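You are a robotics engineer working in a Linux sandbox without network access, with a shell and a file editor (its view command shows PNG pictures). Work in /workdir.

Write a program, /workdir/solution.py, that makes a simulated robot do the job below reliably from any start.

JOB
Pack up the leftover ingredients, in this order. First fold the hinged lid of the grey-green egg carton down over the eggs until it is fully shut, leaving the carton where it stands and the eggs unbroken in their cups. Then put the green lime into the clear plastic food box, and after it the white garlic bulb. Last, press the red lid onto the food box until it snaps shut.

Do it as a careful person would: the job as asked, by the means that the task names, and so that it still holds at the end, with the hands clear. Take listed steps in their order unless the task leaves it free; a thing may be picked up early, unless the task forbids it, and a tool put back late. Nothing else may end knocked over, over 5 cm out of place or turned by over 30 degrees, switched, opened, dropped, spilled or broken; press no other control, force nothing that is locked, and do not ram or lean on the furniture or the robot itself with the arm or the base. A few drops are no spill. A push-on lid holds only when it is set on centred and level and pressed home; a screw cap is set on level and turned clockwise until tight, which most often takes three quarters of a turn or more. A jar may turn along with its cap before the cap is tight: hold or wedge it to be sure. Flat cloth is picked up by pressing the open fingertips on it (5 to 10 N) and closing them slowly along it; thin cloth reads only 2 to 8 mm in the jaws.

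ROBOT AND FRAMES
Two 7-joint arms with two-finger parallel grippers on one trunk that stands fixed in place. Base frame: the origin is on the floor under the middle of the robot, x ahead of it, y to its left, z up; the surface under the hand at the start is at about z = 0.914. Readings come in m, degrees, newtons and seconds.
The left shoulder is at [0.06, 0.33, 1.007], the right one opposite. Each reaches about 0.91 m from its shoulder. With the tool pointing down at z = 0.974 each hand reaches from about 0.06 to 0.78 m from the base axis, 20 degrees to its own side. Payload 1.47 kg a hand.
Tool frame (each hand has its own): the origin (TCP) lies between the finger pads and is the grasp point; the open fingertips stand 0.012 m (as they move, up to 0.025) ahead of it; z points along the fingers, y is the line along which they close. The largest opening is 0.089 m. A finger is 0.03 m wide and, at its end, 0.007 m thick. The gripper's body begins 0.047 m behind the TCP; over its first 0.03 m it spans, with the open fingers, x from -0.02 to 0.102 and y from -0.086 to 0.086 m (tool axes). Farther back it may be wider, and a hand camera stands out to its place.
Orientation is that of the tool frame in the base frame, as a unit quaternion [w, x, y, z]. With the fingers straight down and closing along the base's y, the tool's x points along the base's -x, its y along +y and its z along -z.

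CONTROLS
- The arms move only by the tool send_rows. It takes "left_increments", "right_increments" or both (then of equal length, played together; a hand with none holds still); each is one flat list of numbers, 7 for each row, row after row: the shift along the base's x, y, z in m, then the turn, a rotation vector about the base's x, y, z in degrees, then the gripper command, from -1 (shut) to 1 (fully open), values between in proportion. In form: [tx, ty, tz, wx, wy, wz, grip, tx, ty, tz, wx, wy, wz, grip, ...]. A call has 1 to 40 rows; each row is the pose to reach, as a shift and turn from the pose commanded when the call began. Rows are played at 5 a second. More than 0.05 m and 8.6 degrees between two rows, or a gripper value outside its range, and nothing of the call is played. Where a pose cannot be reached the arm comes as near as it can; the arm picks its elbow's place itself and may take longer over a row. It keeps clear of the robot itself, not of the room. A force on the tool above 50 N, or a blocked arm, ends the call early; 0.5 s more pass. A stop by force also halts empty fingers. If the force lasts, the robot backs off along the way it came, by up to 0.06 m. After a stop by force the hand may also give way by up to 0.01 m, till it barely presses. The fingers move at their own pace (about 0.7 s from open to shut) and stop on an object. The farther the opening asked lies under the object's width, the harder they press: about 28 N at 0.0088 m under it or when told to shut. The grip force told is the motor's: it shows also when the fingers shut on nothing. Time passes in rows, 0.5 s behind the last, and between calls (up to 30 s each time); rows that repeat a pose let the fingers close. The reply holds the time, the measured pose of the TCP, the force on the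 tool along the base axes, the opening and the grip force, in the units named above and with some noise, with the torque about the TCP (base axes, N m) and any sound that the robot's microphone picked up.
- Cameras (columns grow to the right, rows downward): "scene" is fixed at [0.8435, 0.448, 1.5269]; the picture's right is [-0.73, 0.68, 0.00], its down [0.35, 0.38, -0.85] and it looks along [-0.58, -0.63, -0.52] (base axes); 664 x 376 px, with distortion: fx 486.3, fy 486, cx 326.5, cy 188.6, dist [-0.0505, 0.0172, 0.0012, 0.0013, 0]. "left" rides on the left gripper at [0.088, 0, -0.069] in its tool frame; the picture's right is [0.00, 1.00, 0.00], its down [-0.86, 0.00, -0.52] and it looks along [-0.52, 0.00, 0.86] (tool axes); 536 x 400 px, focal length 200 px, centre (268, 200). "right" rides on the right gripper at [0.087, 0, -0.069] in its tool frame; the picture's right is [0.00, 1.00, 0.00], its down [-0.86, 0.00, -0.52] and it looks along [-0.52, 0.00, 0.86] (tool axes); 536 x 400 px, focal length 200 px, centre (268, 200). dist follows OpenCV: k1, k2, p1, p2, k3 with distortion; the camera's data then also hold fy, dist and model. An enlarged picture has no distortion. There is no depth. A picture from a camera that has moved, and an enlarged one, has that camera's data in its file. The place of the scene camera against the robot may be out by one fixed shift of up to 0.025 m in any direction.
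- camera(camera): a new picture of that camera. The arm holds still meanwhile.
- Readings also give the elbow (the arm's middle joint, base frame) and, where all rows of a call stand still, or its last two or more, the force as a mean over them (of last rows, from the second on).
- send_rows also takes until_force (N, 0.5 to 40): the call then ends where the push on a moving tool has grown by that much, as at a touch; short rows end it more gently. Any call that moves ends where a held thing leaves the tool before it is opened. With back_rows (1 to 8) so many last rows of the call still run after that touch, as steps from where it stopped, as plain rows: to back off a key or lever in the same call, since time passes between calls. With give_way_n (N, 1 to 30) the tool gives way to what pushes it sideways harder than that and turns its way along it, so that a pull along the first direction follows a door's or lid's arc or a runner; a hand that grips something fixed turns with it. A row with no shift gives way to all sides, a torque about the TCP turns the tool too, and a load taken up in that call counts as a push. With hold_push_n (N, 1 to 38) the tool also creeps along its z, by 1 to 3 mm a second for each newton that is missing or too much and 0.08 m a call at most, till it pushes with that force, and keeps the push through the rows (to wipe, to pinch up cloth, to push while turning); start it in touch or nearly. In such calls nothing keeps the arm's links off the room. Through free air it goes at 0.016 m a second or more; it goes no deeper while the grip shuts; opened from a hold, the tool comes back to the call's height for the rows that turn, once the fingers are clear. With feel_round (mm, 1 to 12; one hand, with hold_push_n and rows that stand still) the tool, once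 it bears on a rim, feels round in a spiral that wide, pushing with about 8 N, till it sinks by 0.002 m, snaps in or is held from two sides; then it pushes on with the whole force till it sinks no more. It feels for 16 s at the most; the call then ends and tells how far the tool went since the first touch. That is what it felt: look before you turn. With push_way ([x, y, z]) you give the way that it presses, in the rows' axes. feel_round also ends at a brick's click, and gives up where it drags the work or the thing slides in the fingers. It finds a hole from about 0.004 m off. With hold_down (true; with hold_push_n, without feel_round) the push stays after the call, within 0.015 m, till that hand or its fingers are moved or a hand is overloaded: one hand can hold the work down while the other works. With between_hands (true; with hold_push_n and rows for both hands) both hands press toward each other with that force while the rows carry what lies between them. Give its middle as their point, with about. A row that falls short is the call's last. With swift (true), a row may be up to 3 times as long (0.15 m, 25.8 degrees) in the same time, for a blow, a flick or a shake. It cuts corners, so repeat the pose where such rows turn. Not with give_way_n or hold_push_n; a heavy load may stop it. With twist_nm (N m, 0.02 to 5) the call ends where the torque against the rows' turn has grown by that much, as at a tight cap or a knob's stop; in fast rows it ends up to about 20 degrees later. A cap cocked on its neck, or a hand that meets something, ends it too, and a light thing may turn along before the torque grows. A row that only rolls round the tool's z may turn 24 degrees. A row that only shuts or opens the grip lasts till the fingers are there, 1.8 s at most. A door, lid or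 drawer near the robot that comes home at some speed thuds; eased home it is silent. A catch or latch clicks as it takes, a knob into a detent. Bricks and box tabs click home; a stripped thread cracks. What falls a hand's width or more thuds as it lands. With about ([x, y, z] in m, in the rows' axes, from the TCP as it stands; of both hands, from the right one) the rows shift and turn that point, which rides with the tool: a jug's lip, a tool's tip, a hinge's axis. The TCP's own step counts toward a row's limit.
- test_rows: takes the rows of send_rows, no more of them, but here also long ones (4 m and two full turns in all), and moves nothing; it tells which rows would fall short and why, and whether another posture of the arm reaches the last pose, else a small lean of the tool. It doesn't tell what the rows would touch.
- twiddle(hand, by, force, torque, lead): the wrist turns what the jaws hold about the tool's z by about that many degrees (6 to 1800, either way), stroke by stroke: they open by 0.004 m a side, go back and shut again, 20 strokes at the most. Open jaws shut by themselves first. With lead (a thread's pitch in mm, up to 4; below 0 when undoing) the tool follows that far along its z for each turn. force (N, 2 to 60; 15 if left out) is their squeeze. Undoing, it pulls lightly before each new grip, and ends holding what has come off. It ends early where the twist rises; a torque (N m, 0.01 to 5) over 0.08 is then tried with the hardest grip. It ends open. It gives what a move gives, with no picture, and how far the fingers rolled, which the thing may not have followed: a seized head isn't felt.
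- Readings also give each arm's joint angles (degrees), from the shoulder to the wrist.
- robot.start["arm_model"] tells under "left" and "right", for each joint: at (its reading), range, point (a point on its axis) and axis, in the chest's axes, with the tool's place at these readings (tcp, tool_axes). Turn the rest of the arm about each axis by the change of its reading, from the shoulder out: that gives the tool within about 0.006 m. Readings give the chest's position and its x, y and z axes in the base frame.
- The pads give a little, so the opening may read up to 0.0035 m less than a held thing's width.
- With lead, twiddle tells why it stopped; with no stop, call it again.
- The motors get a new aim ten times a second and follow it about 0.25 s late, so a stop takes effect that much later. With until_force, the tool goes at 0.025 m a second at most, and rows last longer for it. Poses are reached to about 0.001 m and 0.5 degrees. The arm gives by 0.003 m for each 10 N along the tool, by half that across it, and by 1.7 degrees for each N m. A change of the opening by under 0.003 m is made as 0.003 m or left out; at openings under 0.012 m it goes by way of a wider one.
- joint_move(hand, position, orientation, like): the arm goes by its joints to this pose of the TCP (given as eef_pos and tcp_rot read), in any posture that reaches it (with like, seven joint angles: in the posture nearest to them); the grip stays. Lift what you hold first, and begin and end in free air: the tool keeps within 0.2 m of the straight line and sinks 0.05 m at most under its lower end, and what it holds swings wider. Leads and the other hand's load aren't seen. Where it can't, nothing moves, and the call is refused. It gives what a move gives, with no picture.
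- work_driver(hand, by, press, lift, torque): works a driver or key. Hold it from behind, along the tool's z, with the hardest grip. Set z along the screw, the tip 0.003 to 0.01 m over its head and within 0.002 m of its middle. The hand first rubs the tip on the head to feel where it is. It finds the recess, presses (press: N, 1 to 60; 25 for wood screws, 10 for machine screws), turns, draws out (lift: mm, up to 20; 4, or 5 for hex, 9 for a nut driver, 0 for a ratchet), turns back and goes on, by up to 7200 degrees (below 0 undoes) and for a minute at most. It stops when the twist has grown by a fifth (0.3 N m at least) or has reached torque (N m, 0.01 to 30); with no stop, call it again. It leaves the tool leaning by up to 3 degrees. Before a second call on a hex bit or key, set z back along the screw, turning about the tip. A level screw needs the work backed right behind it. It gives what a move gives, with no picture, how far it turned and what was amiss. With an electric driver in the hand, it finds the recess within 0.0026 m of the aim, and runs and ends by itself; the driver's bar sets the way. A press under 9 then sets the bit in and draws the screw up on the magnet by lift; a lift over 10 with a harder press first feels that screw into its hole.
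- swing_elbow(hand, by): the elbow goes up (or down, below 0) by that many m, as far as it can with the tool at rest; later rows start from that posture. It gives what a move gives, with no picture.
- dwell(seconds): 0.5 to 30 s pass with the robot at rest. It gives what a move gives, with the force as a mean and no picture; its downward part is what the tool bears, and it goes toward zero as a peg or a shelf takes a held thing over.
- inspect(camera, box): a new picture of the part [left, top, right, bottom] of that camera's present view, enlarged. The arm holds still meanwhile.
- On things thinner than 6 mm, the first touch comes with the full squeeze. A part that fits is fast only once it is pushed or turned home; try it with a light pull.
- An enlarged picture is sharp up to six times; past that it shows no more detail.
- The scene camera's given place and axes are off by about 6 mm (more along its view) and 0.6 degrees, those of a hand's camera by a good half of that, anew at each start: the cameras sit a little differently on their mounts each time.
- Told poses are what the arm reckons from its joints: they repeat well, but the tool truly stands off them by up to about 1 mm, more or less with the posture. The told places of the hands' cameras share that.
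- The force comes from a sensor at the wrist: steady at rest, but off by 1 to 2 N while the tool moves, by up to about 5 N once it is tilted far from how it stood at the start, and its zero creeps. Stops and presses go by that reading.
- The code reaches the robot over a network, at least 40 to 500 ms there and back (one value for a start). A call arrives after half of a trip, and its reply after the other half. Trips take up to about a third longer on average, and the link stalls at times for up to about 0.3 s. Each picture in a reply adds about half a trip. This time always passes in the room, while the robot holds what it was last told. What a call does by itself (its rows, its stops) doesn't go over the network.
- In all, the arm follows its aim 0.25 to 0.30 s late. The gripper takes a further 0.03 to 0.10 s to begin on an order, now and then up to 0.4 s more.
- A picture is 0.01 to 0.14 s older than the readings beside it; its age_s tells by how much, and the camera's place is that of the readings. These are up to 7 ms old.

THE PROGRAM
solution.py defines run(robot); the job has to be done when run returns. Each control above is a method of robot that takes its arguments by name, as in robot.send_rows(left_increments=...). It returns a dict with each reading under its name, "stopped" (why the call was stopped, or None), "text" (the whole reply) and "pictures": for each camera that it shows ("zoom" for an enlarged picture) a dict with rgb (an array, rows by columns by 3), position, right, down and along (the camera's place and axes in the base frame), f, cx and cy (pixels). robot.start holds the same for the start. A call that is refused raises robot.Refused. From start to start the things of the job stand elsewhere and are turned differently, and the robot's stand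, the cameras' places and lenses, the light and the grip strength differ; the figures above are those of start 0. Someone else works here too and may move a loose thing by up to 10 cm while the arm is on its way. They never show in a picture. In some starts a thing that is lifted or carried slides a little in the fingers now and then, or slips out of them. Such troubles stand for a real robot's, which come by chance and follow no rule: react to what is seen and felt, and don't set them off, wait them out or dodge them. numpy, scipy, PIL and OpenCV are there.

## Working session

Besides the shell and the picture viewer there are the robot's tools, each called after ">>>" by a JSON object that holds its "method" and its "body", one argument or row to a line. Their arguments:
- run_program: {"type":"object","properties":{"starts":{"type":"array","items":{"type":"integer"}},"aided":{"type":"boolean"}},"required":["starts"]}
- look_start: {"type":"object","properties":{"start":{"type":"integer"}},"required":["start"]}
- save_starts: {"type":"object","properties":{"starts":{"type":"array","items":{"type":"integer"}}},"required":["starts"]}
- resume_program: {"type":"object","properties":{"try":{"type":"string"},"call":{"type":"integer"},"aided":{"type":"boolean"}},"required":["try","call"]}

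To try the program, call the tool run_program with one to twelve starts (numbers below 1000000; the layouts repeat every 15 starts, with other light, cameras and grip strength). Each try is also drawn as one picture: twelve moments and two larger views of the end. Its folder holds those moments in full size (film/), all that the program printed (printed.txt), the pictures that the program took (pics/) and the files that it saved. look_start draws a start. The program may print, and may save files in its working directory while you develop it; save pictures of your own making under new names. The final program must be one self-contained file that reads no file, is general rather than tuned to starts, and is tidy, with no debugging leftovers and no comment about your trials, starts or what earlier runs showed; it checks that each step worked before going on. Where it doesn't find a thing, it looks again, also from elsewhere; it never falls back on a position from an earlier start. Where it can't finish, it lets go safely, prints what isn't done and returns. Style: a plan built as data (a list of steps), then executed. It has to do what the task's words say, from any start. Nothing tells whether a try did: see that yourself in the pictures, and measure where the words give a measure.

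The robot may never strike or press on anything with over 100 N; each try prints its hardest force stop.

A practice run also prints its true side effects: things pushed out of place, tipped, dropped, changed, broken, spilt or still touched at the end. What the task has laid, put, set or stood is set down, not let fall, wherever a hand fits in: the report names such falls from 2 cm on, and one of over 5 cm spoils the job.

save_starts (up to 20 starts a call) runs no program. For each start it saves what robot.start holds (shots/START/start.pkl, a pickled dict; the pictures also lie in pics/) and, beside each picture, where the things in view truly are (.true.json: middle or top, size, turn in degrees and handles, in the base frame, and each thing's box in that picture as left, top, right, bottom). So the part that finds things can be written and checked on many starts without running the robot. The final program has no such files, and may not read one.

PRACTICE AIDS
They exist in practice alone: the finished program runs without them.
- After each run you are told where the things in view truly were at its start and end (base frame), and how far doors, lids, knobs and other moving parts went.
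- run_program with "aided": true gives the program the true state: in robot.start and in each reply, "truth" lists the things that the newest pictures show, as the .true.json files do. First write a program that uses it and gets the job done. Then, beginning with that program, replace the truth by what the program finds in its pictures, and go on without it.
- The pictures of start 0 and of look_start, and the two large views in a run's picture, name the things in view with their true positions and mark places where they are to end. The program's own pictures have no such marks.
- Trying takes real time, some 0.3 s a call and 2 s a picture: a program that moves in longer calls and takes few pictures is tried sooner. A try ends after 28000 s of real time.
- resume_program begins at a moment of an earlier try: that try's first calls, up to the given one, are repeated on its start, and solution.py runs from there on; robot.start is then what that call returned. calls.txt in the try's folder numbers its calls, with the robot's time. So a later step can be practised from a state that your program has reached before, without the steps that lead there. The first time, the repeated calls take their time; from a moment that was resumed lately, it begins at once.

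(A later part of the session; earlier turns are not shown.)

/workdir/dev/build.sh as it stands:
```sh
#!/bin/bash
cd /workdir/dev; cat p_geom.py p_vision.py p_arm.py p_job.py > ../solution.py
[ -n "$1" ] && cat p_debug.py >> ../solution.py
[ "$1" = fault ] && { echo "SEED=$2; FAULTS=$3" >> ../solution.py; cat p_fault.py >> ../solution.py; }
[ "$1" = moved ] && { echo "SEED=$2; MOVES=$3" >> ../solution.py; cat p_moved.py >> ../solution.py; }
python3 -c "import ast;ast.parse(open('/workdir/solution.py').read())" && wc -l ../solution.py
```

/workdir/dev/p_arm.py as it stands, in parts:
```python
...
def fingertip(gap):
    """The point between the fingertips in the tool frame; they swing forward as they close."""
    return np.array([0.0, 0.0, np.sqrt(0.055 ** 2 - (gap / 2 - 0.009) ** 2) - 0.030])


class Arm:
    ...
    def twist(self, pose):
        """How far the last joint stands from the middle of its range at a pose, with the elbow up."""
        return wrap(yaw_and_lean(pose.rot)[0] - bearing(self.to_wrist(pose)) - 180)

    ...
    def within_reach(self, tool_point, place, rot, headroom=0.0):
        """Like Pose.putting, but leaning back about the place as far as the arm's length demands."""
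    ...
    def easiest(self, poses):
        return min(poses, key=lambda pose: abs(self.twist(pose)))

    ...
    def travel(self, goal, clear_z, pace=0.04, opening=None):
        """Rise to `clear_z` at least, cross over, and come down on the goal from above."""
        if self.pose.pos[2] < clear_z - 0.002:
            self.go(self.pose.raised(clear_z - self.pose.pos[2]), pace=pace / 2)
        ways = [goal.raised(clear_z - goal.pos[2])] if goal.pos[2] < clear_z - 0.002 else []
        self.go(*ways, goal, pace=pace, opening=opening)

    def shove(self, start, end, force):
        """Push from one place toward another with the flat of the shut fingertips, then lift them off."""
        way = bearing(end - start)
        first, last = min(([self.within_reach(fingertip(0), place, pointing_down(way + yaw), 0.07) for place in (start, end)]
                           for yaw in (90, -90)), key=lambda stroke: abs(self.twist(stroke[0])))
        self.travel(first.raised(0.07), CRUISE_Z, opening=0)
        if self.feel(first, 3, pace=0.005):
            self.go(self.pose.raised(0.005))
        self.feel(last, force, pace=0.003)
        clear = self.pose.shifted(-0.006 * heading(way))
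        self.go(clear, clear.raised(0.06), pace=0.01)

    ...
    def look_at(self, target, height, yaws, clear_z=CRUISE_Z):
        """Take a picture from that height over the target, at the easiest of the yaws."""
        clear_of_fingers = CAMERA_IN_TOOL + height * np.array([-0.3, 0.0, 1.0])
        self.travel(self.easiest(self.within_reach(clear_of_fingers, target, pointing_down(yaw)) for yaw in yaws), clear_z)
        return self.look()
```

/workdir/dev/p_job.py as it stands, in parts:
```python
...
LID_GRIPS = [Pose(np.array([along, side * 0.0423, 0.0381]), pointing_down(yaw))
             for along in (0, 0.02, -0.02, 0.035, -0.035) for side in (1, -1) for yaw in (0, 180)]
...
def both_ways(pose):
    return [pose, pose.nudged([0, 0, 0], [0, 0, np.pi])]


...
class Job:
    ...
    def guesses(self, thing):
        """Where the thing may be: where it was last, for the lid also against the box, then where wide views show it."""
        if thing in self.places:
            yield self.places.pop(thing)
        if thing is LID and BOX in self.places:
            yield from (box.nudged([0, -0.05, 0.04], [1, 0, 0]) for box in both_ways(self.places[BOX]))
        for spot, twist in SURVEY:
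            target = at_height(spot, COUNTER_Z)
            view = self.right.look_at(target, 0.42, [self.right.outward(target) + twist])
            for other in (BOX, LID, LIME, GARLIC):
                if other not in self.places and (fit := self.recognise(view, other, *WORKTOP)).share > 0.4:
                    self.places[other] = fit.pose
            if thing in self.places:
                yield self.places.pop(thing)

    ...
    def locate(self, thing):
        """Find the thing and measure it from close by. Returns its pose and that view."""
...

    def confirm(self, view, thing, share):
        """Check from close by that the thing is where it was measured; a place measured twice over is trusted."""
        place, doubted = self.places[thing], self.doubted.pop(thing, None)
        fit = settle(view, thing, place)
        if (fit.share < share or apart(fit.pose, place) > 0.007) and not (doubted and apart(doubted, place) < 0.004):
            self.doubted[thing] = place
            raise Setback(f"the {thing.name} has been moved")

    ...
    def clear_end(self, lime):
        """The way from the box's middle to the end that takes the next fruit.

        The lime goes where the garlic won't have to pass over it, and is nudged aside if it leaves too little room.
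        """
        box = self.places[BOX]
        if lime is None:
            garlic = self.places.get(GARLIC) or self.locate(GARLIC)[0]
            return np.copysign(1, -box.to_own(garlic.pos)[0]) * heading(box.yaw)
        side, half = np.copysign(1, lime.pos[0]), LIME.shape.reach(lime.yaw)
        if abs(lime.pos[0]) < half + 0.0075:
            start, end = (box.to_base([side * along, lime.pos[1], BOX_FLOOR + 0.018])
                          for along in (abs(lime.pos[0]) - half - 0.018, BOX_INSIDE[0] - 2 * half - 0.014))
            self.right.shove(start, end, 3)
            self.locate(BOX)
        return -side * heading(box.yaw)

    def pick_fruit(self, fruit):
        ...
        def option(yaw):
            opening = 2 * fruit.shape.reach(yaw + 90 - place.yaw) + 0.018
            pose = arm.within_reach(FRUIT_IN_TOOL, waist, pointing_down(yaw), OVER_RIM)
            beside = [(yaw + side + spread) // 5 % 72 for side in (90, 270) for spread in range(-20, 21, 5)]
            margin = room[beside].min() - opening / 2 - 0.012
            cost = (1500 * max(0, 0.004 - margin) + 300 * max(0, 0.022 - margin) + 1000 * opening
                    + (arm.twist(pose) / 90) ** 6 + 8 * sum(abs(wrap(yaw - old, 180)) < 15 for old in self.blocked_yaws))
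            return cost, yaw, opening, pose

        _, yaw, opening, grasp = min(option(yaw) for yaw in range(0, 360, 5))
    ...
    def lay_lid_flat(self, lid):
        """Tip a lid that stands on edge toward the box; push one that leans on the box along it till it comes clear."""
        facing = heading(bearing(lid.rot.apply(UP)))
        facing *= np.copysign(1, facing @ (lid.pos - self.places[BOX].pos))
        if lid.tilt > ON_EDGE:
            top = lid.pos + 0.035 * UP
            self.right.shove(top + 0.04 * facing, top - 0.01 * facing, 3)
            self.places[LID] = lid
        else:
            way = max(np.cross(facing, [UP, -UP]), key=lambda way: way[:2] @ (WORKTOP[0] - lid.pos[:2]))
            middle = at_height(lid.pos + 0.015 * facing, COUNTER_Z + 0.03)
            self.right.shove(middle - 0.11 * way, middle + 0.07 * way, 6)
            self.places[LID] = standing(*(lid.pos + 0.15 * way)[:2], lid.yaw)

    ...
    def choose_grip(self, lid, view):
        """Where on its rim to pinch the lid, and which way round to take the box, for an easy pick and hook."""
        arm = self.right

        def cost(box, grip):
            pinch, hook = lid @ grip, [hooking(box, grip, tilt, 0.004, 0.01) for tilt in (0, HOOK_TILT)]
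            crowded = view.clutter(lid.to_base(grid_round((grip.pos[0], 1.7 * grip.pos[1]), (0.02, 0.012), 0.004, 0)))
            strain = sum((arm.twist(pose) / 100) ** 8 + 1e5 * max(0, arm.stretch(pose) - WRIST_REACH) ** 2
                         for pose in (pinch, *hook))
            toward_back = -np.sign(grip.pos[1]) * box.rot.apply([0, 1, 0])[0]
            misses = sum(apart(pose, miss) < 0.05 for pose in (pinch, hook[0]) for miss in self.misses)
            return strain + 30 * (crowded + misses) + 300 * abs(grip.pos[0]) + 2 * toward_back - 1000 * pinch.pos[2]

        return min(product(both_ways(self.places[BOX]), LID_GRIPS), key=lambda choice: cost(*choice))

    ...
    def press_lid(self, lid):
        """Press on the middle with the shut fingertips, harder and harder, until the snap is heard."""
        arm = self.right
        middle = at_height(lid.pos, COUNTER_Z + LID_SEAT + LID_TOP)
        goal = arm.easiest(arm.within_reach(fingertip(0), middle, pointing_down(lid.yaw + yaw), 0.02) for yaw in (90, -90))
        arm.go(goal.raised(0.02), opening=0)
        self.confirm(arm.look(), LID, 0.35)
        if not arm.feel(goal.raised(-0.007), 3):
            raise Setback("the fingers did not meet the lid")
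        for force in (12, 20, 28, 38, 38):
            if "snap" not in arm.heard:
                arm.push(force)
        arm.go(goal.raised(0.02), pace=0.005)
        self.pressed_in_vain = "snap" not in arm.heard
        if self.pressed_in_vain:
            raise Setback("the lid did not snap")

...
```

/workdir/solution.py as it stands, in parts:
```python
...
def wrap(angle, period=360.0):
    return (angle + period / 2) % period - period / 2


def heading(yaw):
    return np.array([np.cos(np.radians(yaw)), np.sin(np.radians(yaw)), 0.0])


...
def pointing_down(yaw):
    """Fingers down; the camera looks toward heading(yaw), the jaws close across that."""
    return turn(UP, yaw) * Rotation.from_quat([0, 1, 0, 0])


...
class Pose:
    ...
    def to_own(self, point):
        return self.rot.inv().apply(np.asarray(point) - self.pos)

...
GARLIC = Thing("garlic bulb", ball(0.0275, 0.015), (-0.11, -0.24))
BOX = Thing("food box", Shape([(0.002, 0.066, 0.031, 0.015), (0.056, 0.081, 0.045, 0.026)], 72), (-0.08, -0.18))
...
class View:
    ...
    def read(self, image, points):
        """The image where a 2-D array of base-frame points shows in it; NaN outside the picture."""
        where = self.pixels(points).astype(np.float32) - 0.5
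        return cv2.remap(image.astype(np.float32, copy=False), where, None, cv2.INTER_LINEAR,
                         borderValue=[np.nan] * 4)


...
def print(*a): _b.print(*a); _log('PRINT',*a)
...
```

```bash
cd /workdir/dev; python3 - <<'E'
s=open('p_job.py').read()
def rep(a,b):
    global s
    assert s.count(a)==1,(s.count(a),a); s=s.replace(a,b)
rep('''    def confirm(self, view, thing, share):''','''    def place_of(self, thing):
        return self.places.get(thing) or self.locate(thing)[0]

    def confirm(self, view, thing, share):''')
rep('''            garlic = self.places.get(GARLIC) or self.locate(GARLIC)[0]
            return np.copysign(1, -box.to_own(garlic.pos)[0]) * heading(box.yaw)''','''            return np.copysign(1, -box.to_own(self.place_of(GARLIC).pos)[0]) * heading(box.yaw)''')
rep("facing @ (lid.pos - self.places[BOX].pos)","facing @ (lid.pos - self.place_of(BOX).pos)")
rep("both_ways(self.places[BOX]), LID_GRIPS)","both_ways(self.place_of(BOX)), LID_GRIPS)")
rep('''"""Where the thing may be: where it was last, for the lid also against the box, then where wide views show it."""''','''"""Where the thing may be: where it was last, leaning on the box (the lid), then where wide views show it."""''')
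open('p_job.py','w').write(s)
E
./build.sh; cd ..; awk 'length>120{print FILENAME":"FNR": "length}' solution.py; python3 -m pyflakes solution.py 2>&1 | head; python3 - <<'E'
import re,collections
s=open('/workdir/solution.py').read()
c=collections.Counter(re.findall(r'[A-Za-z_]\w*',s))
names=set(re.findall(r'def (\w+)',s))|set(re.findall(r'\b([A-Z][A-Z_]{2,})\b',s))|set(re.findall(r'self\.(\w+)',s))
print([n for n in names if c[n]<2])
E
grep -n "#" solution.py; grep -n "open(\|truth\|aided\|start [0-9]" solution.py
```

```text
1022 ../solution.py
solution.py:568: 125
solution.py:588: 123
solution.py:798: 121
solution.py:947: 123
python3.13: No module named pyflakes
['INTER_LINEAR', '__matmul__', 'run']
24:# ---------------------------------------------------------------- geometry
112:# ---------------------------------------------------------------- the things
189:# ---------------------------------------------------------------- pictures
445:# ---------------------------------------------------------------- arms
592:# ---------------------------------------------------------------- the job
642:    # ---- finding things
701:    # ---- the carton
746:    # ---- the fruit
831:    # ---- the lid
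960:    # ---- getting clear
```

```bash
cd /workdir/dev; python3 - <<'E'
def edit(f,pairs):
    s=open(f).read()
    for a,b in pairs:
        assert s.count(a)==1,(s.count(a),a); s=s.replace(a,b)
    open(f,'w').write(s)
edit('p_arm.py',[
('''        first, last = min(([self.within_reach(fingertip(0), place, pointing_down(way + yaw), 0.07) for place in (start, end)]
                           for yaw in (90, -90)), key=lambda stroke: abs(self.twist(stroke[0])))
''','''        strokes = [[self.within_reach(fingertip(0), place, pointing_down(way + yaw), 0.07) for place in (start, end)]
                   for yaw in (90, -90)]
        first, last = min(strokes, key=lambda stroke: abs(self.twist(stroke[0])))
'''),
('''        self.travel(self.easiest(self.within_reach(clear_of_fingers, target, pointing_down(yaw)) for yaw in yaws), clear_z)
''','''        viewpoint = self.easiest(self.within_reach(clear_of_fingers, target, pointing_down(yaw)) for yaw in yaws)
        self.travel(viewpoint, clear_z)
''')])
edit('p_job.py',[
('''            cost = (1500 * max(0, 0.004 - margin) + 300 * max(0, 0.022 - margin) + 1000 * opening
                    + (arm.twist(pose) / 90) ** 6 + 8 * sum(abs(wrap(yaw - old, 180)) < 15 for old in self.blocked_yaws))
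            return cost, yaw, opening, pose
''','''            crowded = 1500 * max(0, 0.004 - margin) + 300 * max(0, 0.022 - margin)
            blocked = sum(abs(wrap(yaw - old, 180)) < 15 for old in self.blocked_yaws)
            return crowded + 8 * blocked + 1000 * opening + (arm.twist(pose) / 90) ** 6, yaw, opening, pose
'''),
('''        goal = arm.easiest(arm.within_reach(fingertip(0), middle, pointing_down(lid.yaw + yaw), 0.02) for yaw in (90, -90))
''','''        goal = arm.easiest(arm.within_reach(fingertip(0), middle, pointing_down(lid.yaw + yaw), 0.02)
                           for yaw in (90, -90))
''')])
E
./build.sh; cd ..; awk 'length>120{print FILENAME":"FNR": "length}' solution.py; sed -n 594,1030p solution.py
```

```text
1025 ../solution.py
# ---------------------------------------------------------------- the job

CARTON_SURVEY = [(0.45, 0.20), (0.45, 0.00), (0.45, 0.40)]
OVER_CARTON_Z = 1.13
LEFT_REST = Pose(np.array([0.3, 0.42, 1.2]), pointing_down(200))

SURVEY = [((0.50, -0.12), 90), ((0.50, -0.36), 90), ((0.50, -0.20), -90), ((0.45, 0.08), 110), ((0.45, -0.55), 90)]
WORKTOP = (0.5, -0.2), (0.33, 0.5)

FRUIT_WAIST = 0.021
FRUIT_IN_TOOL = fingertip(0.05) - [0, 0, 0.010]
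OVER_RIM = BOX_RIM + 0.018

LID_GRIPS = [Pose(np.array([along, side * 0.0423, 0.0381]), pointing_down(yaw))
             for along in (0, 0.02, -0.02, 0.035, -0.035) for side in (1, -1) for yaw in (0, 180)]
LID_TOP = 0.0125
HOOK_TILT = 20
LEANING, ON_EDGE = 35, 80


def both_ways(pose):
    return [pose, pose.nudged([0, 0, 0], [0, 0, np.pi])]


def hooking(box, grip, tilt, inward, lift):
    """The hand's pose with the lid's skirt, on the held side, that far in from the box's rim and above it."""
    side = np.sign(grip.pos[1])
    lid = Pose.putting([0, side * 0.0457, 0], [0, side * (0.045 - inward), BOX_RIM + lift], turn([-side, 0, 0], tilt))
    return box @ lid @ grip


def sits_on_box(lid, proud=0.0045):
    return -0.0045 < lid.pos[2] - COUNTER_Z - LID_SEAT < proud and lid.tilt < 4


def out_from_under(box, thing, pose):
    """The shift that takes a thing lying beside the box clear of the overhanging rim."""
    under = within_rim(box, pose.to_base(thing.shape.points.reshape(-1, 3)), 0.014).any()
    return 0.02 * heading(bearing(pose.pos - box.pos)) if under else np.zeros(3)


class Job:
    def __init__(self, robot):
        self.left, self.right = Arm(robot, "left"), Arm(robot, "right")
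        self.carton = None
        self.places, self.doubted = {}, {}
        self.lid_rest, self.box_drawn, self.pressed_in_vain = None, False, False
        self.carried, self.put_back = None, []
        self.blocked_yaws, self.misses = [], []

    # ---- finding things

    def recognise(self, view, thing, middle, span):
        if thing is LID:
            return lid_in(view, middle, span)
        taken = [self.carton] + ([self.places[BOX]] if thing is not BOX and BOX in self.places else [])
        return search(view, thing, middle, span, taken=taken)

    def guesses(self, thing):
        """Where the thing may be: where it was last, leaning on the box (the lid), then where wide views show it."""
        if thing in self.places:
            yield self.places.pop(thing)
        if thing is LID and BOX in self.places:
            yield from (box.nudged([0, -0.05, 0.04], [1, 0, 0]) for box in both_ways(self.places[BOX]))
        for spot, twist in SURVEY:
            target = at_height(spot, COUNTER_Z)
            view = self.right.look_at(target, 0.42, [self.right.outward(target) + twist])
            for other in (BOX, LID, LIME, GARLIC):
                if other not in self.places and (fit := self.recognise(view, other, *WORKTOP)).share > 0.4:
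                    self.places[other] = fit.pose
            if thing in self.places:
                yield self.places.pop(thing)

    def close_view(self, thing, pose):
        """From straight above, or from the side that it faces if the thing leans on something."""
        if pose.tilt > LEANING:
            return self.right.look_at(pose.to_base(0.1 * UP), 0.16, [pose.yaw, pose.yaw + 180])
        return self.right.look_at(pose.pos + thing.shape.height * UP, 0.19, [pose.yaw + 90, pose.yaw - 90])

    def locate(self, thing):
        """Find the thing and measure it from close by. Returns its pose and that view."""
        for guess in self.guesses(thing):
            for _ in range(3):
                view = self.close_view(thing, guess)
                fit = self.recognise(view, thing, guess.pos, (0.15, 0.15))
                centred = fit.share > 0.5 and apart(fit.pose, guess) < 0.03
                if centred:
                    self.places[thing] = fit.pose
                    return fit.pose, view
                if fit.share < 0.4:
                    break
                guess = fit.pose
        raise Setback(f"the {thing.name} is not in sight")

    def place_of(self, thing):
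        return self.places.get(thing) or self.locate(thing)[0]

    def confirm(self, view, thing, share):
        """Check from close by that the thing is where it was measured; a place measured twice over is trusted."""
        place, doubted = self.places[thing], self.doubted.pop(thing, None)
        fit = settle(view, thing, place)
        if (fit.share < share or apart(fit.pose, place) > 0.007) and not (doubted and apart(doubted, place) < 0.004):
            self.doubted[thing] = place
            raise Setback(f"the {thing.name} has been moved")

    def look_into_box(self):
        box, view = self.locate(BOX)
        return contents(view, box)

    # ---- the carton

    def find_carton(self):
        arm = self.left
        for spot in ([self.carton.pos] if self.carton else []) + CARTON_SURVEY:
            target = at_height(spot, COUNTER_Z + 0.05)
            wide = arm.look_at(target, 0.32, [arm.outward(target) - 110], OVER_CARTON_Z)
            if found := carton_in([wide], target, (0.25, 0.25)):
                target = found[0].pos + 0.05 * UP
                close = arm.look_at(target, 0.26, [arm.outward(target) - 20], OVER_CARTON_Z)
                if found := carton_in([wide, close], target, (0.1, 0.1)):
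                    self.carton = found[0]
                    return found
        raise Setback("the egg carton is not in sight")

    def shut_carton(self):
        """Sweep the lid over from behind with the shut fingertips, along its arc, and pat it home."""
        arm = self.left
        carton, angle = self.find_carton()
        stands_open = angle > 20
        rot = arm.easiest(Pose(carton.pos, pointing_down(carton.yaw + yaw)) for yaw in (90, -90)).rot

        def tip_at(lid_angle, above, lift=0.0):
            point = on_carton_lid(lid_angle, (0, 0.085 if stands_open else 0.053, CARTON_LID_DEPTH + above))
            return arm.within_reach(fingertip(0), carton.to_base(point) + lift * UP, rot)

        arm.heard = ""
        if stands_open:
            arm.travel(tip_at(angle + 12, 0.02, lift=0.065), arm.pose.pos[2], opening=0)
            found = carton_in([arm.look()], carton.pos, (0.1, 0.1), near=(carton, angle))
            if not found or apart(found[0], carton) > 0.018:
                raise Setback("the egg carton has been moved")
            arm.go(tip_at(angle + 12, 0.02), pace=0.01, until_force=4)
            arm.move(*[tip_at(a, 0.014) for a in np.arange(angle + 3, 9, -3)], until_force=8)
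        arm.go(tip_at(8, 0.004), opening=0)
        touched = arm.feel(arm.pose.raised(-0.025), 4)
        if touched and "click" not in arm.heard:
            arm.push(12)
        top = arm.pose.to_base(fingertip(0))[2] - COUNTER_Z
        view = arm.look_at(carton.pos + 0.05 * UP, 0.26, [arm.outward(carton.pos) - 20], OVER_CARTON_Z)
        found = carton_in([view], carton.pos, (0.1, 0.1), near=(carton, 0))
        if not (touched and abs(top - CARTON_TOP) < 0.004 and found and found[1] < 40):
            raise Setback("the carton's lid is not fully down")
        arm.travel(LEFT_REST, OVER_CARTON_Z, opening=FULL_GAP)

    # ---- the fruit

    def calibrate_camera(self):
        """The lid's crisp outline, seen from three sides, shows how the right hand's camera is mounted."""
        arm = self.right
        lid, _ = self.locate(LID)
        views = [arm.look_at(lid.pos + LID_TOP * UP, height, [arm.outward(lid.pos) + twist], 1.02)
                 for height, twist in ((0.26, 90), (0.17, 0), (0.20, -90))]
        mount, misfit = calibrate(views, standing(*lid.pos[:2], lid.yaw))
        if misfit > 0.0008:
            raise Setback("the views of the lid do not agree")
        arm.mount = mount

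    def pack(self, fruit):
        inside = self.look_into_box()
        if fruit not in inside:
            end = self.clear_end(inside.get(LIME))
            self.pick_fruit(fruit)
            self.put_fruit(end)
            inside = self.look_into_box()
        for packed in (fruit, LIME):
            if packed not in inside:
                raise Setback(f"the {packed.name} does not show in the box")

    def clear_end(self, lime):
        """The way from the box's middle to the end that takes the next fruit.

        The lime goes where the garlic won't have to pass over it, and is nudged aside if it leaves too little room.
        """
        box = self.places[BOX]
        if lime is None:
            return np.copysign(1, -box.to_own(self.place_of(GARLIC).pos)[0]) * heading(box.yaw)
        side, half = np.copysign(1, lime.pos[0]), LIME.shape.reach(lime.yaw)
        if abs(lime.pos[0]) < half + 0.0075:
            start, end = (box.to_base([side * along, lime.pos[1], BOX_FLOOR + 0.018])
                          for along in (abs(lime.pos[0]) - half - 0.018, BOX_INSIDE[0] - 2 * half - 0.014))
            self.right.shove(start, end, 3)
            self.locate(BOX)
        return -side * heading(box.yaw)

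    def pick_fruit(self, fruit):
        arm = self.right
        place, view = self.locate(fruit)
        room, aside = room_round(view, place, self.places[BOX]), out_from_under(self.places[BOX], fruit, place)
        waist = place.pos + FRUIT_WAIST * UP + aside / 4

        def option(yaw):
            opening = 2 * fruit.shape.reach(yaw + 90 - place.yaw) + 0.018
            pose = arm.within_reach(FRUIT_IN_TOOL, waist, pointing_down(yaw), OVER_RIM)
            beside = [(yaw + side + spread) // 5 % 72 for side in (90, 270) for spread in range(-20, 21, 5)]
            margin = room[beside].min() - opening / 2 - 0.012
            crowded = 1500 * max(0, 0.004 - margin) + 300 * max(0, 0.022 - margin)
            blocked = sum(abs(wrap(yaw - old, 180)) < 15 for old in self.blocked_yaws)
            return crowded + 8 * blocked + 1000 * opening + (arm.twist(pose) / 90) ** 6, yaw, opening, pose

        _, yaw, opening, grasp = min(option(yaw) for yaw in range(0, 360, 5))
        arm.travel(grasp.raised(0.06), CRUISE_Z, opening=opening)
        self.confirm(arm.look(), fruit, 0.35)
        if arm.feel(grasp, 3, pace=0.006) and apart(arm.pose, grasp) > 0.005:
            self.blocked_yaws.append(yaw)
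            raise Setback(f"a finger met something beside the {fruit.name}")
        arm.set_jaws(0)
        self.carried, self.put_back, self.blocked_yaws = fruit, [arm.pose.shifted(aside)], []
        if not 0.038 < arm.gap < 0.066:
            raise Setback(f"the {fruit.name} is not in the jaws")
        arm.go(*[grasp.shifted(aside).raised(height) for height in (0.006, OVER_RIM)], pace=0.012)

    def put_fruit(self, end):
        """Set the fruit down at that end of the box, the hand leaning inward to keep clear of the rim."""
        arm = self.right
        box = self.places[BOX]
        spot = box.pos + (0.058 - arm.gap / 2) * end + (BOX_FLOOR + FRUIT_WAIST) * UP
        lean = turn(np.cross(end, UP), 10)
        goal = arm.easiest(arm.within_reach(FRUIT_IN_TOOL, spot, lean * pointing_down(box.yaw + yaw), OVER_RIM)
                           for yaw in (90, -90))
        hover = goal.raised(OVER_RIM - BOX_FLOOR)
        arm.go(hover, pace=0.025)
        self.confirm(arm.look(), BOX, 0.25)
        touched = arm.feel(goal.raised(0.008), 3, pace=0.005) or arm.feel(goal.raised(-0.008), 2)
        if not (touched and arm.holding and arm.pose.pos[2] < goal.pos[2] + 0.014):
            raise Setback("the fruit did not get to the bottom of the box")
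        arm.set_jaws(arm.gap + 0.008)
        self.carried = None
        arm.go(hover, pace=0.008)

    # ---- the lid

    def close_box(self):
        lid, view = self.locate(LID)
        if lid.tilt > LEANING:
            self.lay_lid_flat(lid)
            raise Setback("the lid did not lie flat")
        if not sits_on_box(lid) or (self.pressed_in_vain and not sits_on_box(lid, proud=0.002)):
            self.right.heard, self.pressed_in_vain = "", False
            box, grip = self.pinch_lid(lid, view)
            self.hook_lid(box, grip)
            lid, _ = self.locate(LID)
            if not sits_on_box(lid):
                raise Setback("the lid does not sit level on the box")
        self.press_lid(lid)
        if not sits_on_box(self.locate(LID)[0]):
            raise Setback("the lid has come up again")

    def lay_lid_flat(self, lid):
        """Tip a lid that stands on edge toward the box; push one that leans on the box along it till it comes clear."""
        facing = heading(bearing(lid.rot.apply(UP)))
        facing *= np.copysign(1, facing @ (lid.pos - self.place_of(BOX).pos))
        if lid.tilt > ON_EDGE:
            top = lid.pos + 0.035 * UP
            self.right.shove(top + 0.04 * facing, top - 0.01 * facing, 3)
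            self.places[LID] = lid
        else:
            way = max(np.cross(facing, [UP, -UP]), key=lambda way: way[:2] @ (WORKTOP[0] - lid.pos[:2]))
            middle = at_height(lid.pos + 0.015 * facing, COUNTER_Z + 0.03)
            self.right.shove(middle - 0.11 * way, middle + 0.07 * way, 6)
            self.places[LID] = standing(*(lid.pos + 0.15 * way)[:2], lid.yaw)

    def free_box(self):
        """Hooking the lid on shifts the box a little, so it is drawn forward if it backs onto something."""
        box, view = self.locate(BOX)
        box = standing(*box.pos[:2], box.yaw % 180)
        behind = box.to_base(grid_round((0, -0.055), (0.06, 0.003), 0.003, BOX_RIM))
        if 45 < box.yaw < 135 and view.clutter(behind) > 0.5 and not self.box_drawn:
            self.box_drawn = True
            self.right.shove(*(box.to_base([0, across, BOX_RIM - 0.008]) for across in (0.025, 0.05)), 5)
            self.locate(BOX)

    def choose_grip(self, lid, view):
        """Where on its rim to pinch the lid, and which way round to take the box, for an easy pick and hook."""
        arm = self.right

        def cost(box, grip):
            pinch, hook = lid @ grip, [hooking(box, grip, tilt, 0.004, 0.01) for tilt in (0, HOOK_TILT)]
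            crowded = view.clutter(lid.to_base(grid_round((grip.pos[0], 1.7 * grip.pos[1]), (0.02, 0.012), 0.004, 0)))
            strain = sum((arm.twist(pose) / 100) ** 8 + 1e5 * max(0, arm.stretch(pose) - WRIST_REACH) ** 2
                         for pose in (pinch, *hook))
            toward_back = -np.sign(grip.pos[1]) * box.rot.apply([0, 1, 0])[0]
            misses = sum(apart(pose, miss) < 0.05 for pose in (pinch, hook[0]) for miss in self.misses)
            return strain + 30 * (crowded + misses) + 300 * abs(grip.pos[0]) + 2 * toward_back - 1000 * pinch.pos[2]

        return min(product(both_ways(self.place_of(BOX)), LID_GRIPS), key=lambda choice: cost(*choice))

    def grip_shown(self, view, grip):
        """The grip as the view shows it; the given one unless the lid has slid in the jaws."""
        expected = self.right.pose @ grip.inverse()
        fit = settle(view, LID, expected, FREE, (0.02, 0.012, 0.008, 0.004, 0.002))
        if fit.share < 0.45 or not self.right.holding:
            raise Setback("the lid is not in the jaws")
        slid = apart(fit.pose, expected) > 0.0032 or (fit.pose.rot * expected.rot.inv()).magnitude() > np.radians(5)
        return fit.pose.inverse() @ self.right.pose if slid else grip

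    def pinch_lid(self, lid, view):
        """The lid is wider than the jaws open, so it is taken by the raised rim of a long side."""
        arm, aside = self.right, np.zeros(3)
        if lid.tilt < 1 and lid.pos[2] < COUNTER_Z + 0.001:
            self.free_box()
            aside = out_from_under(self.places[BOX], LID, lid)
            self.lid_rest = lid.shifted(aside)
        box, grip = self.choose_grip(lid, view)
        pinch = arm.within_reach(fingertip(0.03), (lid @ grip).to_base(fingertip(0.03)), (lid @ grip).rot)
        arm.travel(pinch.nudged([0, 0, -0.025]), CRUISE_Z, opening=0.03)
        self.confirm(arm.look(), LID, 0.4)
        if not arm.feel(pinch.nudged([0, 0, -0.006]), 3, pace=0.004):
            arm.feel(pinch.nudged([0, 0, 0.008]), 2)
        arm.set_jaws(0)
        if not 0.009 < arm.gap < 0.015:
            self.misses.append(pinch)
            arm.set_jaws(0.03)
            raise Setback("the lid's rim is not in the jaws")
        self.carried, self.put_back = LID, [rest @ grip for rest in both_ways(self.lid_rest or lid)]
        lowest = lid.to_base(LID.shape.points[0])[:, 2].min()
        clear = arm.pose.shifted(aside)
        arm.go(clear.raised(0.01), clear.raised(max(0.01, COUNTER_Z + OVER_RIM + 0.008 - lowest)), pace=0.01)
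        if self.grip_shown(arm.look(), grip) is not grip:
            raise Setback("the lid has slid in the jaws")
        return box, grip

    def hook_lid(self, box, grip):
        """The lid fits too closely to be set straight down: hook its skirt against the rim and swing it level."""
        arm = self.right
        arm.go(hooking(box, grip, HOOK_TILT, 0.005, 0.026), pace=0.025)
        view = arm.look()
        at = partial(hooking, box, self.grip_shown(view, grip))
        self.confirm(view, BOX, 0.15)
        arm.go(at(HOOK_TILT, -0.007, 0.012), pace=0.008)
        arm.go(at(HOOK_TILT, -0.007, -0.005), pace=0.002, until_force=3)
        arm.feel(at(HOOK_TILT, 0.003, -0.005), 4)
        inward = 0.003 - apart(arm.pose, at(HOOK_TILT, 0.003, -0.005)) if arm.reply["stopped"] else 0.003
        arm.move(*[at(HOOK_TILT * (1 - s), inward + 0.001 * s, -0.005 + 0.001 * s) for s in np.linspace(0, 1, 13)[1:]])
        touched = arm.holding and arm.feel(arm.pose.raised(-0.01), 3)
        if not touched or arm.pose.pos[2] > at(0, 0, -0.005).pos[2]:
            self.misses.append(arm.pose)
            raise Setback("the lid did not slip over the rim")
        arm.set_jaws(0.024)
        self.carried, self.places[LID] = None, box.raised(LID_SEAT)
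        arm.go(arm.pose.raised(0.03), pace=0.008)

    def press_lid(self, lid):
        """Press on the middle with the shut fingertips, harder and harder, until the snap is heard."""
        arm = self.right
        middle = at_height(lid.pos, COUNTER_Z + LID_SEAT + LID_TOP)
        goal = arm.easiest(arm.within_reach(fingertip(0), middle, pointing_down(lid.yaw + yaw), 0.02)
                           for yaw in (90, -90))
        arm.go(goal.raised(0.02), opening=0)
        self.confirm(arm.look(), LID, 0.35)
        if not arm.feel(goal.raised(-0.007), 3):
            raise Setback("the fingers did not meet the lid")
        for force in (12, 20, 28, 38, 38):
            if "snap" not in arm.heard:
                arm.push(force)
        arm.go(goal.raised(0.02), pace=0.005)
        self.pressed_in_vain = "snap" not in arm.heard
        if self.pressed_in_vain:
            raise Setback("the lid did not snap")

    # ---- getting clear

    def put_down(self):
        """Set what the right hand holds down where it came from."""
        arm = self.right
        rest = arm.easiest(self.put_back)
        if np.linalg.norm((arm.pose.pos - rest.pos)[:2]) > 0.01:
            over = rest.raised(OVER_RIM + 0.008)
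            arm.move(arm.pose.raised(max(0, over.pos[2] - arm.pose.pos[2])), over, pace=0.02)
        if arm.holding:
            if arm.pose.pos[2] < rest.pos[2] + 0.015 or not arm.feel(rest.raised(0.015), 3, pace=0.005):
                arm.feel(rest.raised(-0.005), 2)
            arm.set_jaws(arm.gap + 0.014)

    def let_go(self):
        """Empty the hands and lift them off the work. What was carried is looked for under the hand next."""
        if self.carried:
            if self.right.holding:
                self.put_down()
            self.places[self.carried] = standing(*self.right.pose.pos[:2], self.right.pose.yaw)
            self.carried = None
        for arm, clear_z in ((self.right, CRUISE_Z), (self.left, OVER_CARTON_Z)):
            if arm.pose.pos[2] < clear_z:
                arm.move(arm.pose.raised(clear_z - arm.pose.pos[2]), pace=0.01)


@dataclass
class Step:
    """`act` does the step from a fresh look and raises Setback unless it has seen or felt it succeed."""
    goal: str
    act: Callable
    attempts: int = 8


PLAN = [
    Step("fold the egg carton shut", Job.shut_carton),
    Step("calibrate the right hand's camera", Job.calibrate_camera),
    Step("put the lime into the food box", partial(Job.pack, fruit=LIME)),
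    Step("put the garlic bulb into the food box", partial(Job.pack, fruit=GARLIC)),
    Step("press the red lid onto the food box", Job.close_box, attempts=12),
]


def attempt(robot, job, goal, act):
    try:
        act(job)
        return True
    except (Setback, robot.Refused) as trouble:
        print(f"{goal}: {trouble}")
        return False


def run(robot):
    job = Job(robot)
    for index, step in enumerate(PLAN):
        for _ in range(step.attempts):
            if attempt(robot, job, step.goal, step.act):
                break
            attempt(robot, job, "let go", Job.let_go)
        else:
            print("Not done:", "; ".join(left.goal for left in PLAN[index:]))
            return
    print("All done.")
```

>>> {"method": "run_program", "body": {
  "starts": [1000,1001,1002,1003,1004,1005,1006,1007,1008,1009,1010,1011]
}}

```text
start 1000: the program ran to its end; ended at 186 s after 102 calls; force stops 0; side effects: none; picture: runs/031_start1000/film.png
truly, at the start (base frame, m): egg box lid middle [0.543, 0.23, 1.007], turned to 75.0 degrees (shut 0.0, open 150.0); lime middle [0.45, -0.232, 0.937], turned 35.0 degrees; food box middle [0.6, -0.102, 0.944], turned 168.0 degrees; garlic bulb middle [0.658, -0.304, 0.94], turned -35.0 degrees; egg middle [0.455, 0.23, 0.947], turned 180.0 degrees; egg middle [0.505, 0.23, 0.947], turned 180.0 degrees; egg box middle [0.48, 0.23, 0.931], turned -90.0 degrees; egg middle [0.455, 0.281, 0.947], turned 180.0 degrees; lid middle [0.315, -0.05, 0.922], turned -90.0 degrees; egg middle [0.505, 0.281, 0.947], turned 180.0 degrees
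truly, at the end (base frame, m): egg box lid middle [0.48, 0.23, 0.973], turned to -0.0 degrees (shut 0.0, open 150.0); food box middle [0.599, -0.095, 0.944], turned 169.0 degrees; garlic bulb middle [0.629, -0.098, 0.944], turned 39.0 degrees; lid middle [0.599, -0.095, 0.973], turned 169.0 degrees; burner cap middle [0.87, -0.148, 0.929], turned -90.0 degrees; egg box middle [0.48, 0.23, 0.931], turned -90.0 degrees; wok side grate middle [1.008, -0.147, 0.927], turned -90.0 degrees
truly, parts that move: egg box lid turns from 0 (shut) to 150 (open) degrees: 75 at the start, -0 to 75 on the way, -0 at the end
All done.

start 1001: the program ran to its end; ended at 188 s after 95 calls; force stops 0; side effects: none; picture: runs/031_start1001/film.png
truly, at the start (base frame, m): egg box lid middle [0.493, 0.23, 1.007], turned to 75.0 degrees (shut 0.0, open 150.0); lime middle [0.564, -0.374, 0.937], turned 148.0 degrees; food box middle [0.548, -0.133, 0.944], turned 156.0 degrees; garlic bulb middle [0.546, -0.277, 0.94], turned -11.0 degrees; lid middle [0.32, -0.152, 0.922], turned -90.0 degrees; egg middle [0.405, 0.23, 0.947], turned 180.0 degrees; egg middle [0.455, 0.23, 0.947], turned 180.0 degrees; egg middle [0.405, 0.28, 0.947], turned 180.0 degrees; egg box middle [0.43, 0.23, 0.931], turned -90.0 degrees; egg middle [0.455, 0.28, 0.947], turned 180.0 degrees
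truly, at the end (base frame, m): egg box lid middle [0.43, 0.23, 0.973], turned to -0.0 degrees (shut 0.0, open 150.0); food box middle [0.546, -0.126, 0.944], turned 156.0 degrees; lid middle [0.546, -0.126, 0.973], turned 156.0 degrees; burner cap middle [0.82, -0.148, 0.929], turned -90.0 degrees; egg box middle [0.43, 0.23, 0.931], turned -90.0 degrees
truly, parts that move: egg box lid turns from 0 (shut) to 150 (open) degrees: 75 at the start, -0 to 75 on the way, -0 at the end
All done.

start 1002: the program ran to its end; ended at 225 s after 100 calls; force stops 0; side effects: none; picture: runs/031_start1002/film.png
truly, at the start (base frame, m): egg box lid middle [0.593, 0.18, 1.007], turned to 75.0 degrees (shut 0.0, open 150.0); lime middle [0.659, -0.251, 0.937], turned -20.0 degrees; food box middle [0.594, -0.068, 0.944], turned -19.0 degrees; garlic bulb middle [0.683, -0.39, 0.94], turned 25.0 degrees; egg middle [0.505, 0.18, 0.947], turned 180.0 degrees; egg middle [0.505, 0.231, 0.947], turned 180.0 degrees; egg middle [0.555, 0.18, 0.947], turned 180.0 degrees; egg box middle [0.53, 0.18, 0.931], turned -90.0 degrees; egg middle [0.555, 0.231, 0.947], turned 180.0 degrees; lid middle [0.42, -0.225, 0.922], turned -90.0 degrees
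truly, at the end (base frame, m): egg box lid middle [0.53, 0.18, 0.973], turned to -0.0 degrees (shut 0.0, open 150.0); food box middle [0.593, -0.063, 0.944], turned -20.0 degrees; lid middle [0.593, -0.063, 0.973], turned 161.0 degrees; egg box middle [0.53, 0.18, 0.931], turned -90.0 degrees; burner cap middle [0.92, -0.198, 0.929], turned -90.0 degrees
truly, parts that move: egg box lid turns from 0 (shut) to 150 (open) degrees: 75 at the start, -0 to 75 on the way, -0 at the end
All done.

start 1003: the program ran to its end; ended at 214 s after 114 calls; force stops 0; side effects: none; picture: runs/031_start1003/film.png
truly, at the start (base frame, m): egg box lid middle [0.543, 0.13, 1.007], turned to 75.0 degrees (shut 0.0, open 150.0); lime middle [0.608, -0.281, 0.937], turned 97.0 degrees; food box middle [0.527, -0.141, 0.944], turned -114.0 degrees; garlic bulb middle [0.63, -0.455, 0.94], turned 118.0 degrees; lid middle [0.37, -0.293, 0.922], turned -90.0 degrees; egg middle [0.455, 0.181, 0.947], turned 180.0 degrees; egg middle [0.505, 0.181, 0.947], turned 180.0 degrees
truly, at the end (base frame, m): egg box lid middle [0.48, 0.13, 0.973], turned to -0.0 degrees (shut 0.0, open 150.0); food box middle [0.521, -0.141, 0.944], turned -115.0 degrees; lid middle [0.521, -0.141, 0.973], turned -115.0 degrees; egg box middle [0.48, 0.13, 0.931], turned -90.0 degrees; burner cap middle [0.87, -0.248, 0.929], turned -90.0 degrees
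truly, parts that move: egg box lid turns from 0 (shut) to 150 (open) degrees: 75 at the start, -0 to 75 on the way, -0 at the end
press the red lid onto the food box: the lid has slid in the jaws
All done.

start 1004: the program ran to its end; ended at 205 s after 119 calls; force stops 0; side effects: none; picture: runs/031_start1004/film.png
truly, at the start (base frame, m): egg box lid middle [0.543, 0.13, 1.007], turned to 75.0 degrees (shut 0.0, open 150.0); lime middle [0.457, -0.408, 0.937], turned -89.0 degrees; food box middle [0.621, -0.287, 0.944], turned -69.0 degrees; garlic bulb middle [0.551, -0.469, 0.94], turned -121.0 degrees; egg middle [0.455, 0.13, 0.947], turned 180.0 degrees; egg middle [0.505, 0.13, 0.947], turned 180.0 degrees; egg box middle [0.48, 0.13, 0.931], turned -90.0 degrees; egg middle [0.455, 0.18, 0.947], turned 180.0 degrees; egg middle [0.505, 0.18, 0.947], turned 180.0 degrees; lid middle [0.37, -0.315, 0.922], turned -90.0 degrees
truly, at the end (base frame, m): egg box lid middle [0.48, 0.13, 0.973], turned to -0.0 degrees (shut 0.0, open 150.0); food box middle [0.625, -0.283, 0.944], turned -69.0 degrees; lid middle [0.625, -0.283, 0.973], turned 111.0 degrees; burner cap middle [0.87, -0.248, 0.929], turned -90.0 degrees; egg box middle [0.48, 0.13, 0.931], turned -90.0 degrees; wok side grate middle [1.007, -0.247, 0.927], turned -90.0 degrees
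truly, parts that move: egg box lid turns from 0 (shut) to 150 (open) degrees: 75 at the start, -0 to 75 on the way, -0 at the end
press the red lid onto the food box: the right hand did not get through: stopped in row 5 (right hand): the held thing left the tool; the commanded pose is now the measured one
All done.

start 1005: the program ran to its end; ended at 181 s after 95 calls; force stops 0; side effects: none; picture: runs/031_start1005/film.png
truly, at the start (base frame, m): egg box lid middle [0.493, 0.13, 1.007], turned to 75.0 degrees (shut 0.0, open 150.0); lime middle [0.513, -0.328, 0.937], turned 107.0 degrees; food box middle [0.541, -0.059, 0.944], turned -68.0 degrees; garlic bulb middle [0.594, -0.337, 0.94], turned 65.0 degrees; lid middle [0.32, -0.09, 0.922], turned -90.0 degrees; egg middle [0.405, 0.13, 0.947], turned 180.0 degrees; egg middle [0.405, 0.18, 0.947], turned 180.0 degrees; egg middle [0.455, 0.13, 0.947], turned 180.0 degrees; egg box middle [0.43, 0.13, 0.931], turned -90.0 degrees; egg middle [0.455, 0.18, 0.947], turned 180.0 degrees
truly, at the end (base frame, m): egg box lid middle [0.43, 0.13, 0.973], turned to -0.0 degrees (shut 0.0, open 150.0); food box middle [0.543, -0.058, 0.944], turned -68.0 degrees; lid middle [0.543, -0.058, 0.973], turned 112.0 degrees; egg box middle [0.43, 0.13, 0.931], turned -90.0 degrees; burner cap middle [0.82, -0.248, 0.929], turned -90.0 degrees; oval serving platter middle [0.882, 0.064, 0.996], turned -97.0 degrees; big wooden board middle [0.908, 0.049, 0.96], turned -90.0 degrees
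truly, parts that move: egg box lid turns from 0 (shut) to 150 (open) degrees: 75 at the start, -0 to 75 on the way, -0 at the end
All done.

start 1006: the program ran to its end; ended at 180 s after 100 calls; force stops 0; side effects: none; picture: runs/031_start1006/film.png
truly, at the start (base frame, m): egg box lid middle [0.593, 0.18, 1.007], turned to 75.0 degrees (shut 0.0, open 150.0); lime middle [0.588, -0.416, 0.937], turned -10.0 degrees; food box middle [0.701, -0.092, 0.944], turned 94.0 degrees; garlic bulb middle [0.583, -0.057, 0.94], turned -141.0 degrees; lid middle [0.462, -0.1, 0.922], turned -90.0 degrees; egg middle [0.505, 0.18, 0.947], turned 180.0 degrees; egg middle [0.505, 0.23, 0.947], turned 180.0 degrees; egg box middle [0.53, 0.18, 0.931], turned -90.0 degrees; egg middle [0.555, 0.18, 0.947], turned 180.0 degrees; egg middle [0.555, 0.23, 0.947], turned 180.0 degrees
truly, at the end (base frame, m): egg box lid middle [0.53, 0.18, 0.973], turned to -0.0 degrees (shut 0.0, open 150.0); food box middle [0.69, -0.097, 0.944], turned 94.0 degrees; lid middle [0.69, -0.097, 0.973], turned 94.0 degrees; burner cap middle [0.92, -0.198, 0.929], turned -90.0 degrees; egg box middle [0.53, 0.18, 0.931], turned -90.0 degrees; big wooden board middle [1.008, 0.099, 0.96], turned -90.0 degrees; wok side grate middle [1.057, -0.197, 0.927], turned -90.0 degrees
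truly, parts that move: egg box lid turns from 0 (shut) to 150 (open) degrees: 75 at the start, -0 to 75 on the way, -0 at the end
All done.

start 1007: the program ran to its end; ended at 189 s after 102 calls; force stops 0; side effects: none; picture: runs/031_start1007/film.png
truly, at the start (base frame, m): egg box lid middle [0.543, 0.18, 1.007], turned to 75.0 degrees (shut 0.0, open 150.0); lime middle [0.476, -0.021, 0.937], turned -4.0 degrees; food box middle [0.61, -0.132, 0.944], turned 8.0 degrees; garlic bulb middle [0.48, -0.306, 0.94], turned -16.0 degrees; lid middle [0.37, -0.068, 0.922], turned -90.0 degrees; egg middle [0.455, 0.18, 0.947], turned 180.0 degrees; egg middle [0.455, 0.23, 0.947], turned 180.0 degrees; egg middle [0.505, 0.18, 0.947], turned 180.0 degrees; egg middle [0.505, 0.23, 0.947], turned 180.0 degrees; egg box middle [0.48, 0.18, 0.931], turned -90.0 degrees
truly, at the end (base frame, m): egg box lid middle [0.48, 0.18, 0.973], turned to -0.0 degrees (shut 0.0, open 150.0); lime middle [0.66, -0.118, 0.941], turned 107.0 degrees; food box middle [0.612, -0.127, 0.944], turned 8.0 degrees; lid middle [0.612, -0.127, 0.973], turned -172.0 degrees; burner cap middle [0.87, -0.198, 0.929], turned -90.0 degrees; egg box middle [0.48, 0.18, 0.931], turned -90.0 degrees; wok side grate middle [1.007, -0.197, 0.927], turned -90.0 degrees; oval serving platter middle [0.932, 0.114, 0.996], turned -97.0 degrees; scallion strip middle [1.044, -0.225, 0.999]; cabbage shred middle [1.04, -0.261, 0.992]; big wooden board middle [0.958, 0.099, 0.96], turned -90.0 degrees
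truly, parts that move: egg box lid turns from 0 (shut) to 150 (open) degrees: 75 at the start, -0 to 75 on the way, -0 at the end
All done.

start 1008: the program ran to its end; ended at 224 s after 97 calls; force stops 0; side effects: none; picture: runs/031_start1008/film.png
truly, at the start (base frame, m): egg box lid middle [0.593, 0.13, 1.007], turned to 75.0 degrees (shut 0.0, open 150.0); lime middle [0.635, -0.381, 0.937], turned -85.0 degrees; food box middle [0.629, -0.1, 0.944], turned -177.0 degrees; garlic bulb middle [0.667, -0.485, 0.94], turned -143.0 degrees; lid middle [0.42, -0.092, 0.922], turned -90.0 degrees; egg middle [0.505, 0.13, 0.947], turned 180.0 degrees; egg middle [0.505, 0.18, 0.947], turned 180.0 degrees; egg box middle [0.53, 0.13, 0.931], turned -90.0 degrees; egg middle [0.555, 0.13, 0.947], turned 180.0 degrees; egg middle [0.555, 0.18, 0.947], turned 180.0 degrees
truly, at the end (base frame, m): egg box lid middle [0.53, 0.13, 0.973], turned to -0.0 degrees (shut 0.0, open 150.0); food box middle [0.624, -0.094, 0.944], turned -177.0 degrees; garlic bulb middle [0.656, -0.093, 0.944], turned -32.0 degrees; lid middle [0.624, -0.094, 0.973], turned -177.0 degrees; egg box middle [0.53, 0.13, 0.931], turned -90.0 degrees; burner cap middle [0.92, -0.248, 0.929], turned -90.0 degrees; oval serving platter middle [0.982, 0.064, 0.996], turned -97.0 degrees; big wooden board middle [1.008, 0.049, 0.96], turned -90.0 degrees
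truly, parts that move: egg box lid turns from 0 (shut) to 150 (open) degrees: 75 at the start, -0 to 75 on the way, -0 at the end
All done.

start 1009: the program ran to its end; ended at 209 s after 102 calls; force stops 0; side effects: none; picture: runs/031_start1009/film.png
truly, at the start (base frame, m): egg box lid middle [0.493, 0.18, 1.007], turned to 75.0 degrees (shut 0.0, open 150.0); lime middle [0.559, -0.238, 0.937], turned 152.0 degrees; food box middle [0.532, 0.002, 0.944], turned 178.0 degrees; garlic bulb middle [0.505, -0.377, 0.94], turned 62.0 degrees; egg middle [0.405, 0.18, 0.947], turned 180.0 degrees; egg middle [0.405, 0.231, 0.947], turned 180.0 degrees; egg middle [0.455, 0.18, 0.947], turned 180.0 degrees; egg middle [0.455, 0.231, 0.947], turned 180.0 degrees; egg box middle [0.43, 0.18, 0.931], turned -90.0 degrees; lid middle [0.357, -0.1, 0.922], turned -90.0 degrees
truly, at the end (base frame, m): egg box lid middle [0.43, 0.18, 0.973], turned to -0.0 degrees (shut 0.0, open 150.0); lime middle [0.578, 0.003, 0.941], turned -80.0 degrees; food box middle [0.531, 0.002, 0.944], turned 178.0 degrees; lid middle [0.531, 0.002, 0.973], turned 178.0 degrees; egg box middle [0.43, 0.18, 0.931], turned -90.0 degrees; burner cap middle [0.82, -0.198, 0.929], turned -90.0 degrees; oval serving platter middle [0.882, 0.114, 0.996], turned -97.0 degrees; big wooden board middle [0.907, 0.099, 0.96], turned -90.0 degrees
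truly, parts that move: egg box lid turns from 0 (shut) to 150 (open) degrees: 75 at the start, -0 to 75 on the way, -0 at the end
press the red lid onto the food box: the lid did not slip over the rim
All done.

start 1010: the program ran to its end; ended at 169 s after 95 calls; force stops 0; side effects: none; picture: runs/031_start1010/film.png
truly, at the start (base frame, m): egg box lid middle [0.543, 0.18, 1.007], turned to 75.0 degrees (shut 0.0, open 150.0); lime middle [0.579, -0.311, 0.937], turned -87.0 degrees; food box middle [0.61, -0.065, 0.944], turned -84.0 degrees; garlic bulb middle [0.398, -0.222, 0.94], turned 97.0 degrees; egg middle [0.455, 0.18, 0.947], turned 180.0 degrees; egg middle [0.455, 0.231, 0.947], turned 180.0 degrees; egg middle [0.505, 0.18, 0.947], turned 180.0 degrees; egg box middle [0.48, 0.18, 0.931], turned -90.0 degrees; egg middle [0.505, 0.231, 0.947], turned 180.0 degrees; lid middle [0.37, -0.064, 0.922], turned -90.0 degrees
truly, at the end (base frame, m): egg box lid middle [0.48, 0.18, 0.973], turned to -0.0 degrees (shut 0.0, open 150.0); food box middle [0.616, -0.068, 0.944], turned -83.0 degrees; lid middle [0.616, -0.068, 0.973], turned -83.0 degrees; egg box middle [0.48, 0.18, 0.931], turned -90.0 degrees; burner cap middle [0.87, -0.198, 0.929], turned -90.0 degrees; oval serving platter middle [0.932, 0.114, 0.996], turned -97.0 degrees; big wooden board middle [0.957, 0.099, 0.96], turned -90.0 degrees
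truly, parts that move: egg box lid turns from 0 (shut) to 150 (open) degrees: 75 at the start, -0 to 75 on the way, -0 at the end
press the red lid onto the food box: the lid did not slip over the rim
All done.

start 1011: the program ran to its end; ended at 213 s after 97 calls; force stops 0; side effects: none; picture: runs/031_start1011/film.png
truly, at the start (base frame, m): egg box lid middle [0.593, 0.13, 1.007], turned to 75.0 degrees (shut 0.0, open 150.0); lime middle [0.538, -0.449, 0.937], turned -105.0 degrees; food box middle [0.61, -0.205, 0.944], turned -133.0 degrees; garlic bulb middle [0.714, -0.377, 0.94], turned 63.0 degrees; lid middle [0.42, -0.185, 0.922], turned -90.0 degrees
truly, at the end (base frame, m): egg box lid middle [0.53, 0.13, 0.973], turned to -0.0 degrees (shut 0.0, open 150.0); food box middle [0.612, -0.208, 0.944], turned -134.0 degrees; lid middle [0.612, -0.208, 0.973], turned 46.0 degrees; egg box middle [0.53, 0.13, 0.931], turned -90.0 degrees; burner cap middle [0.92, -0.248, 0.929], turned -90.0 degrees
truly, parts that move: egg box lid turns from 0 (shut) to 150 (open) degrees: 75 at the start, -0 to 75 on the way, -0 at the end
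All done.
```

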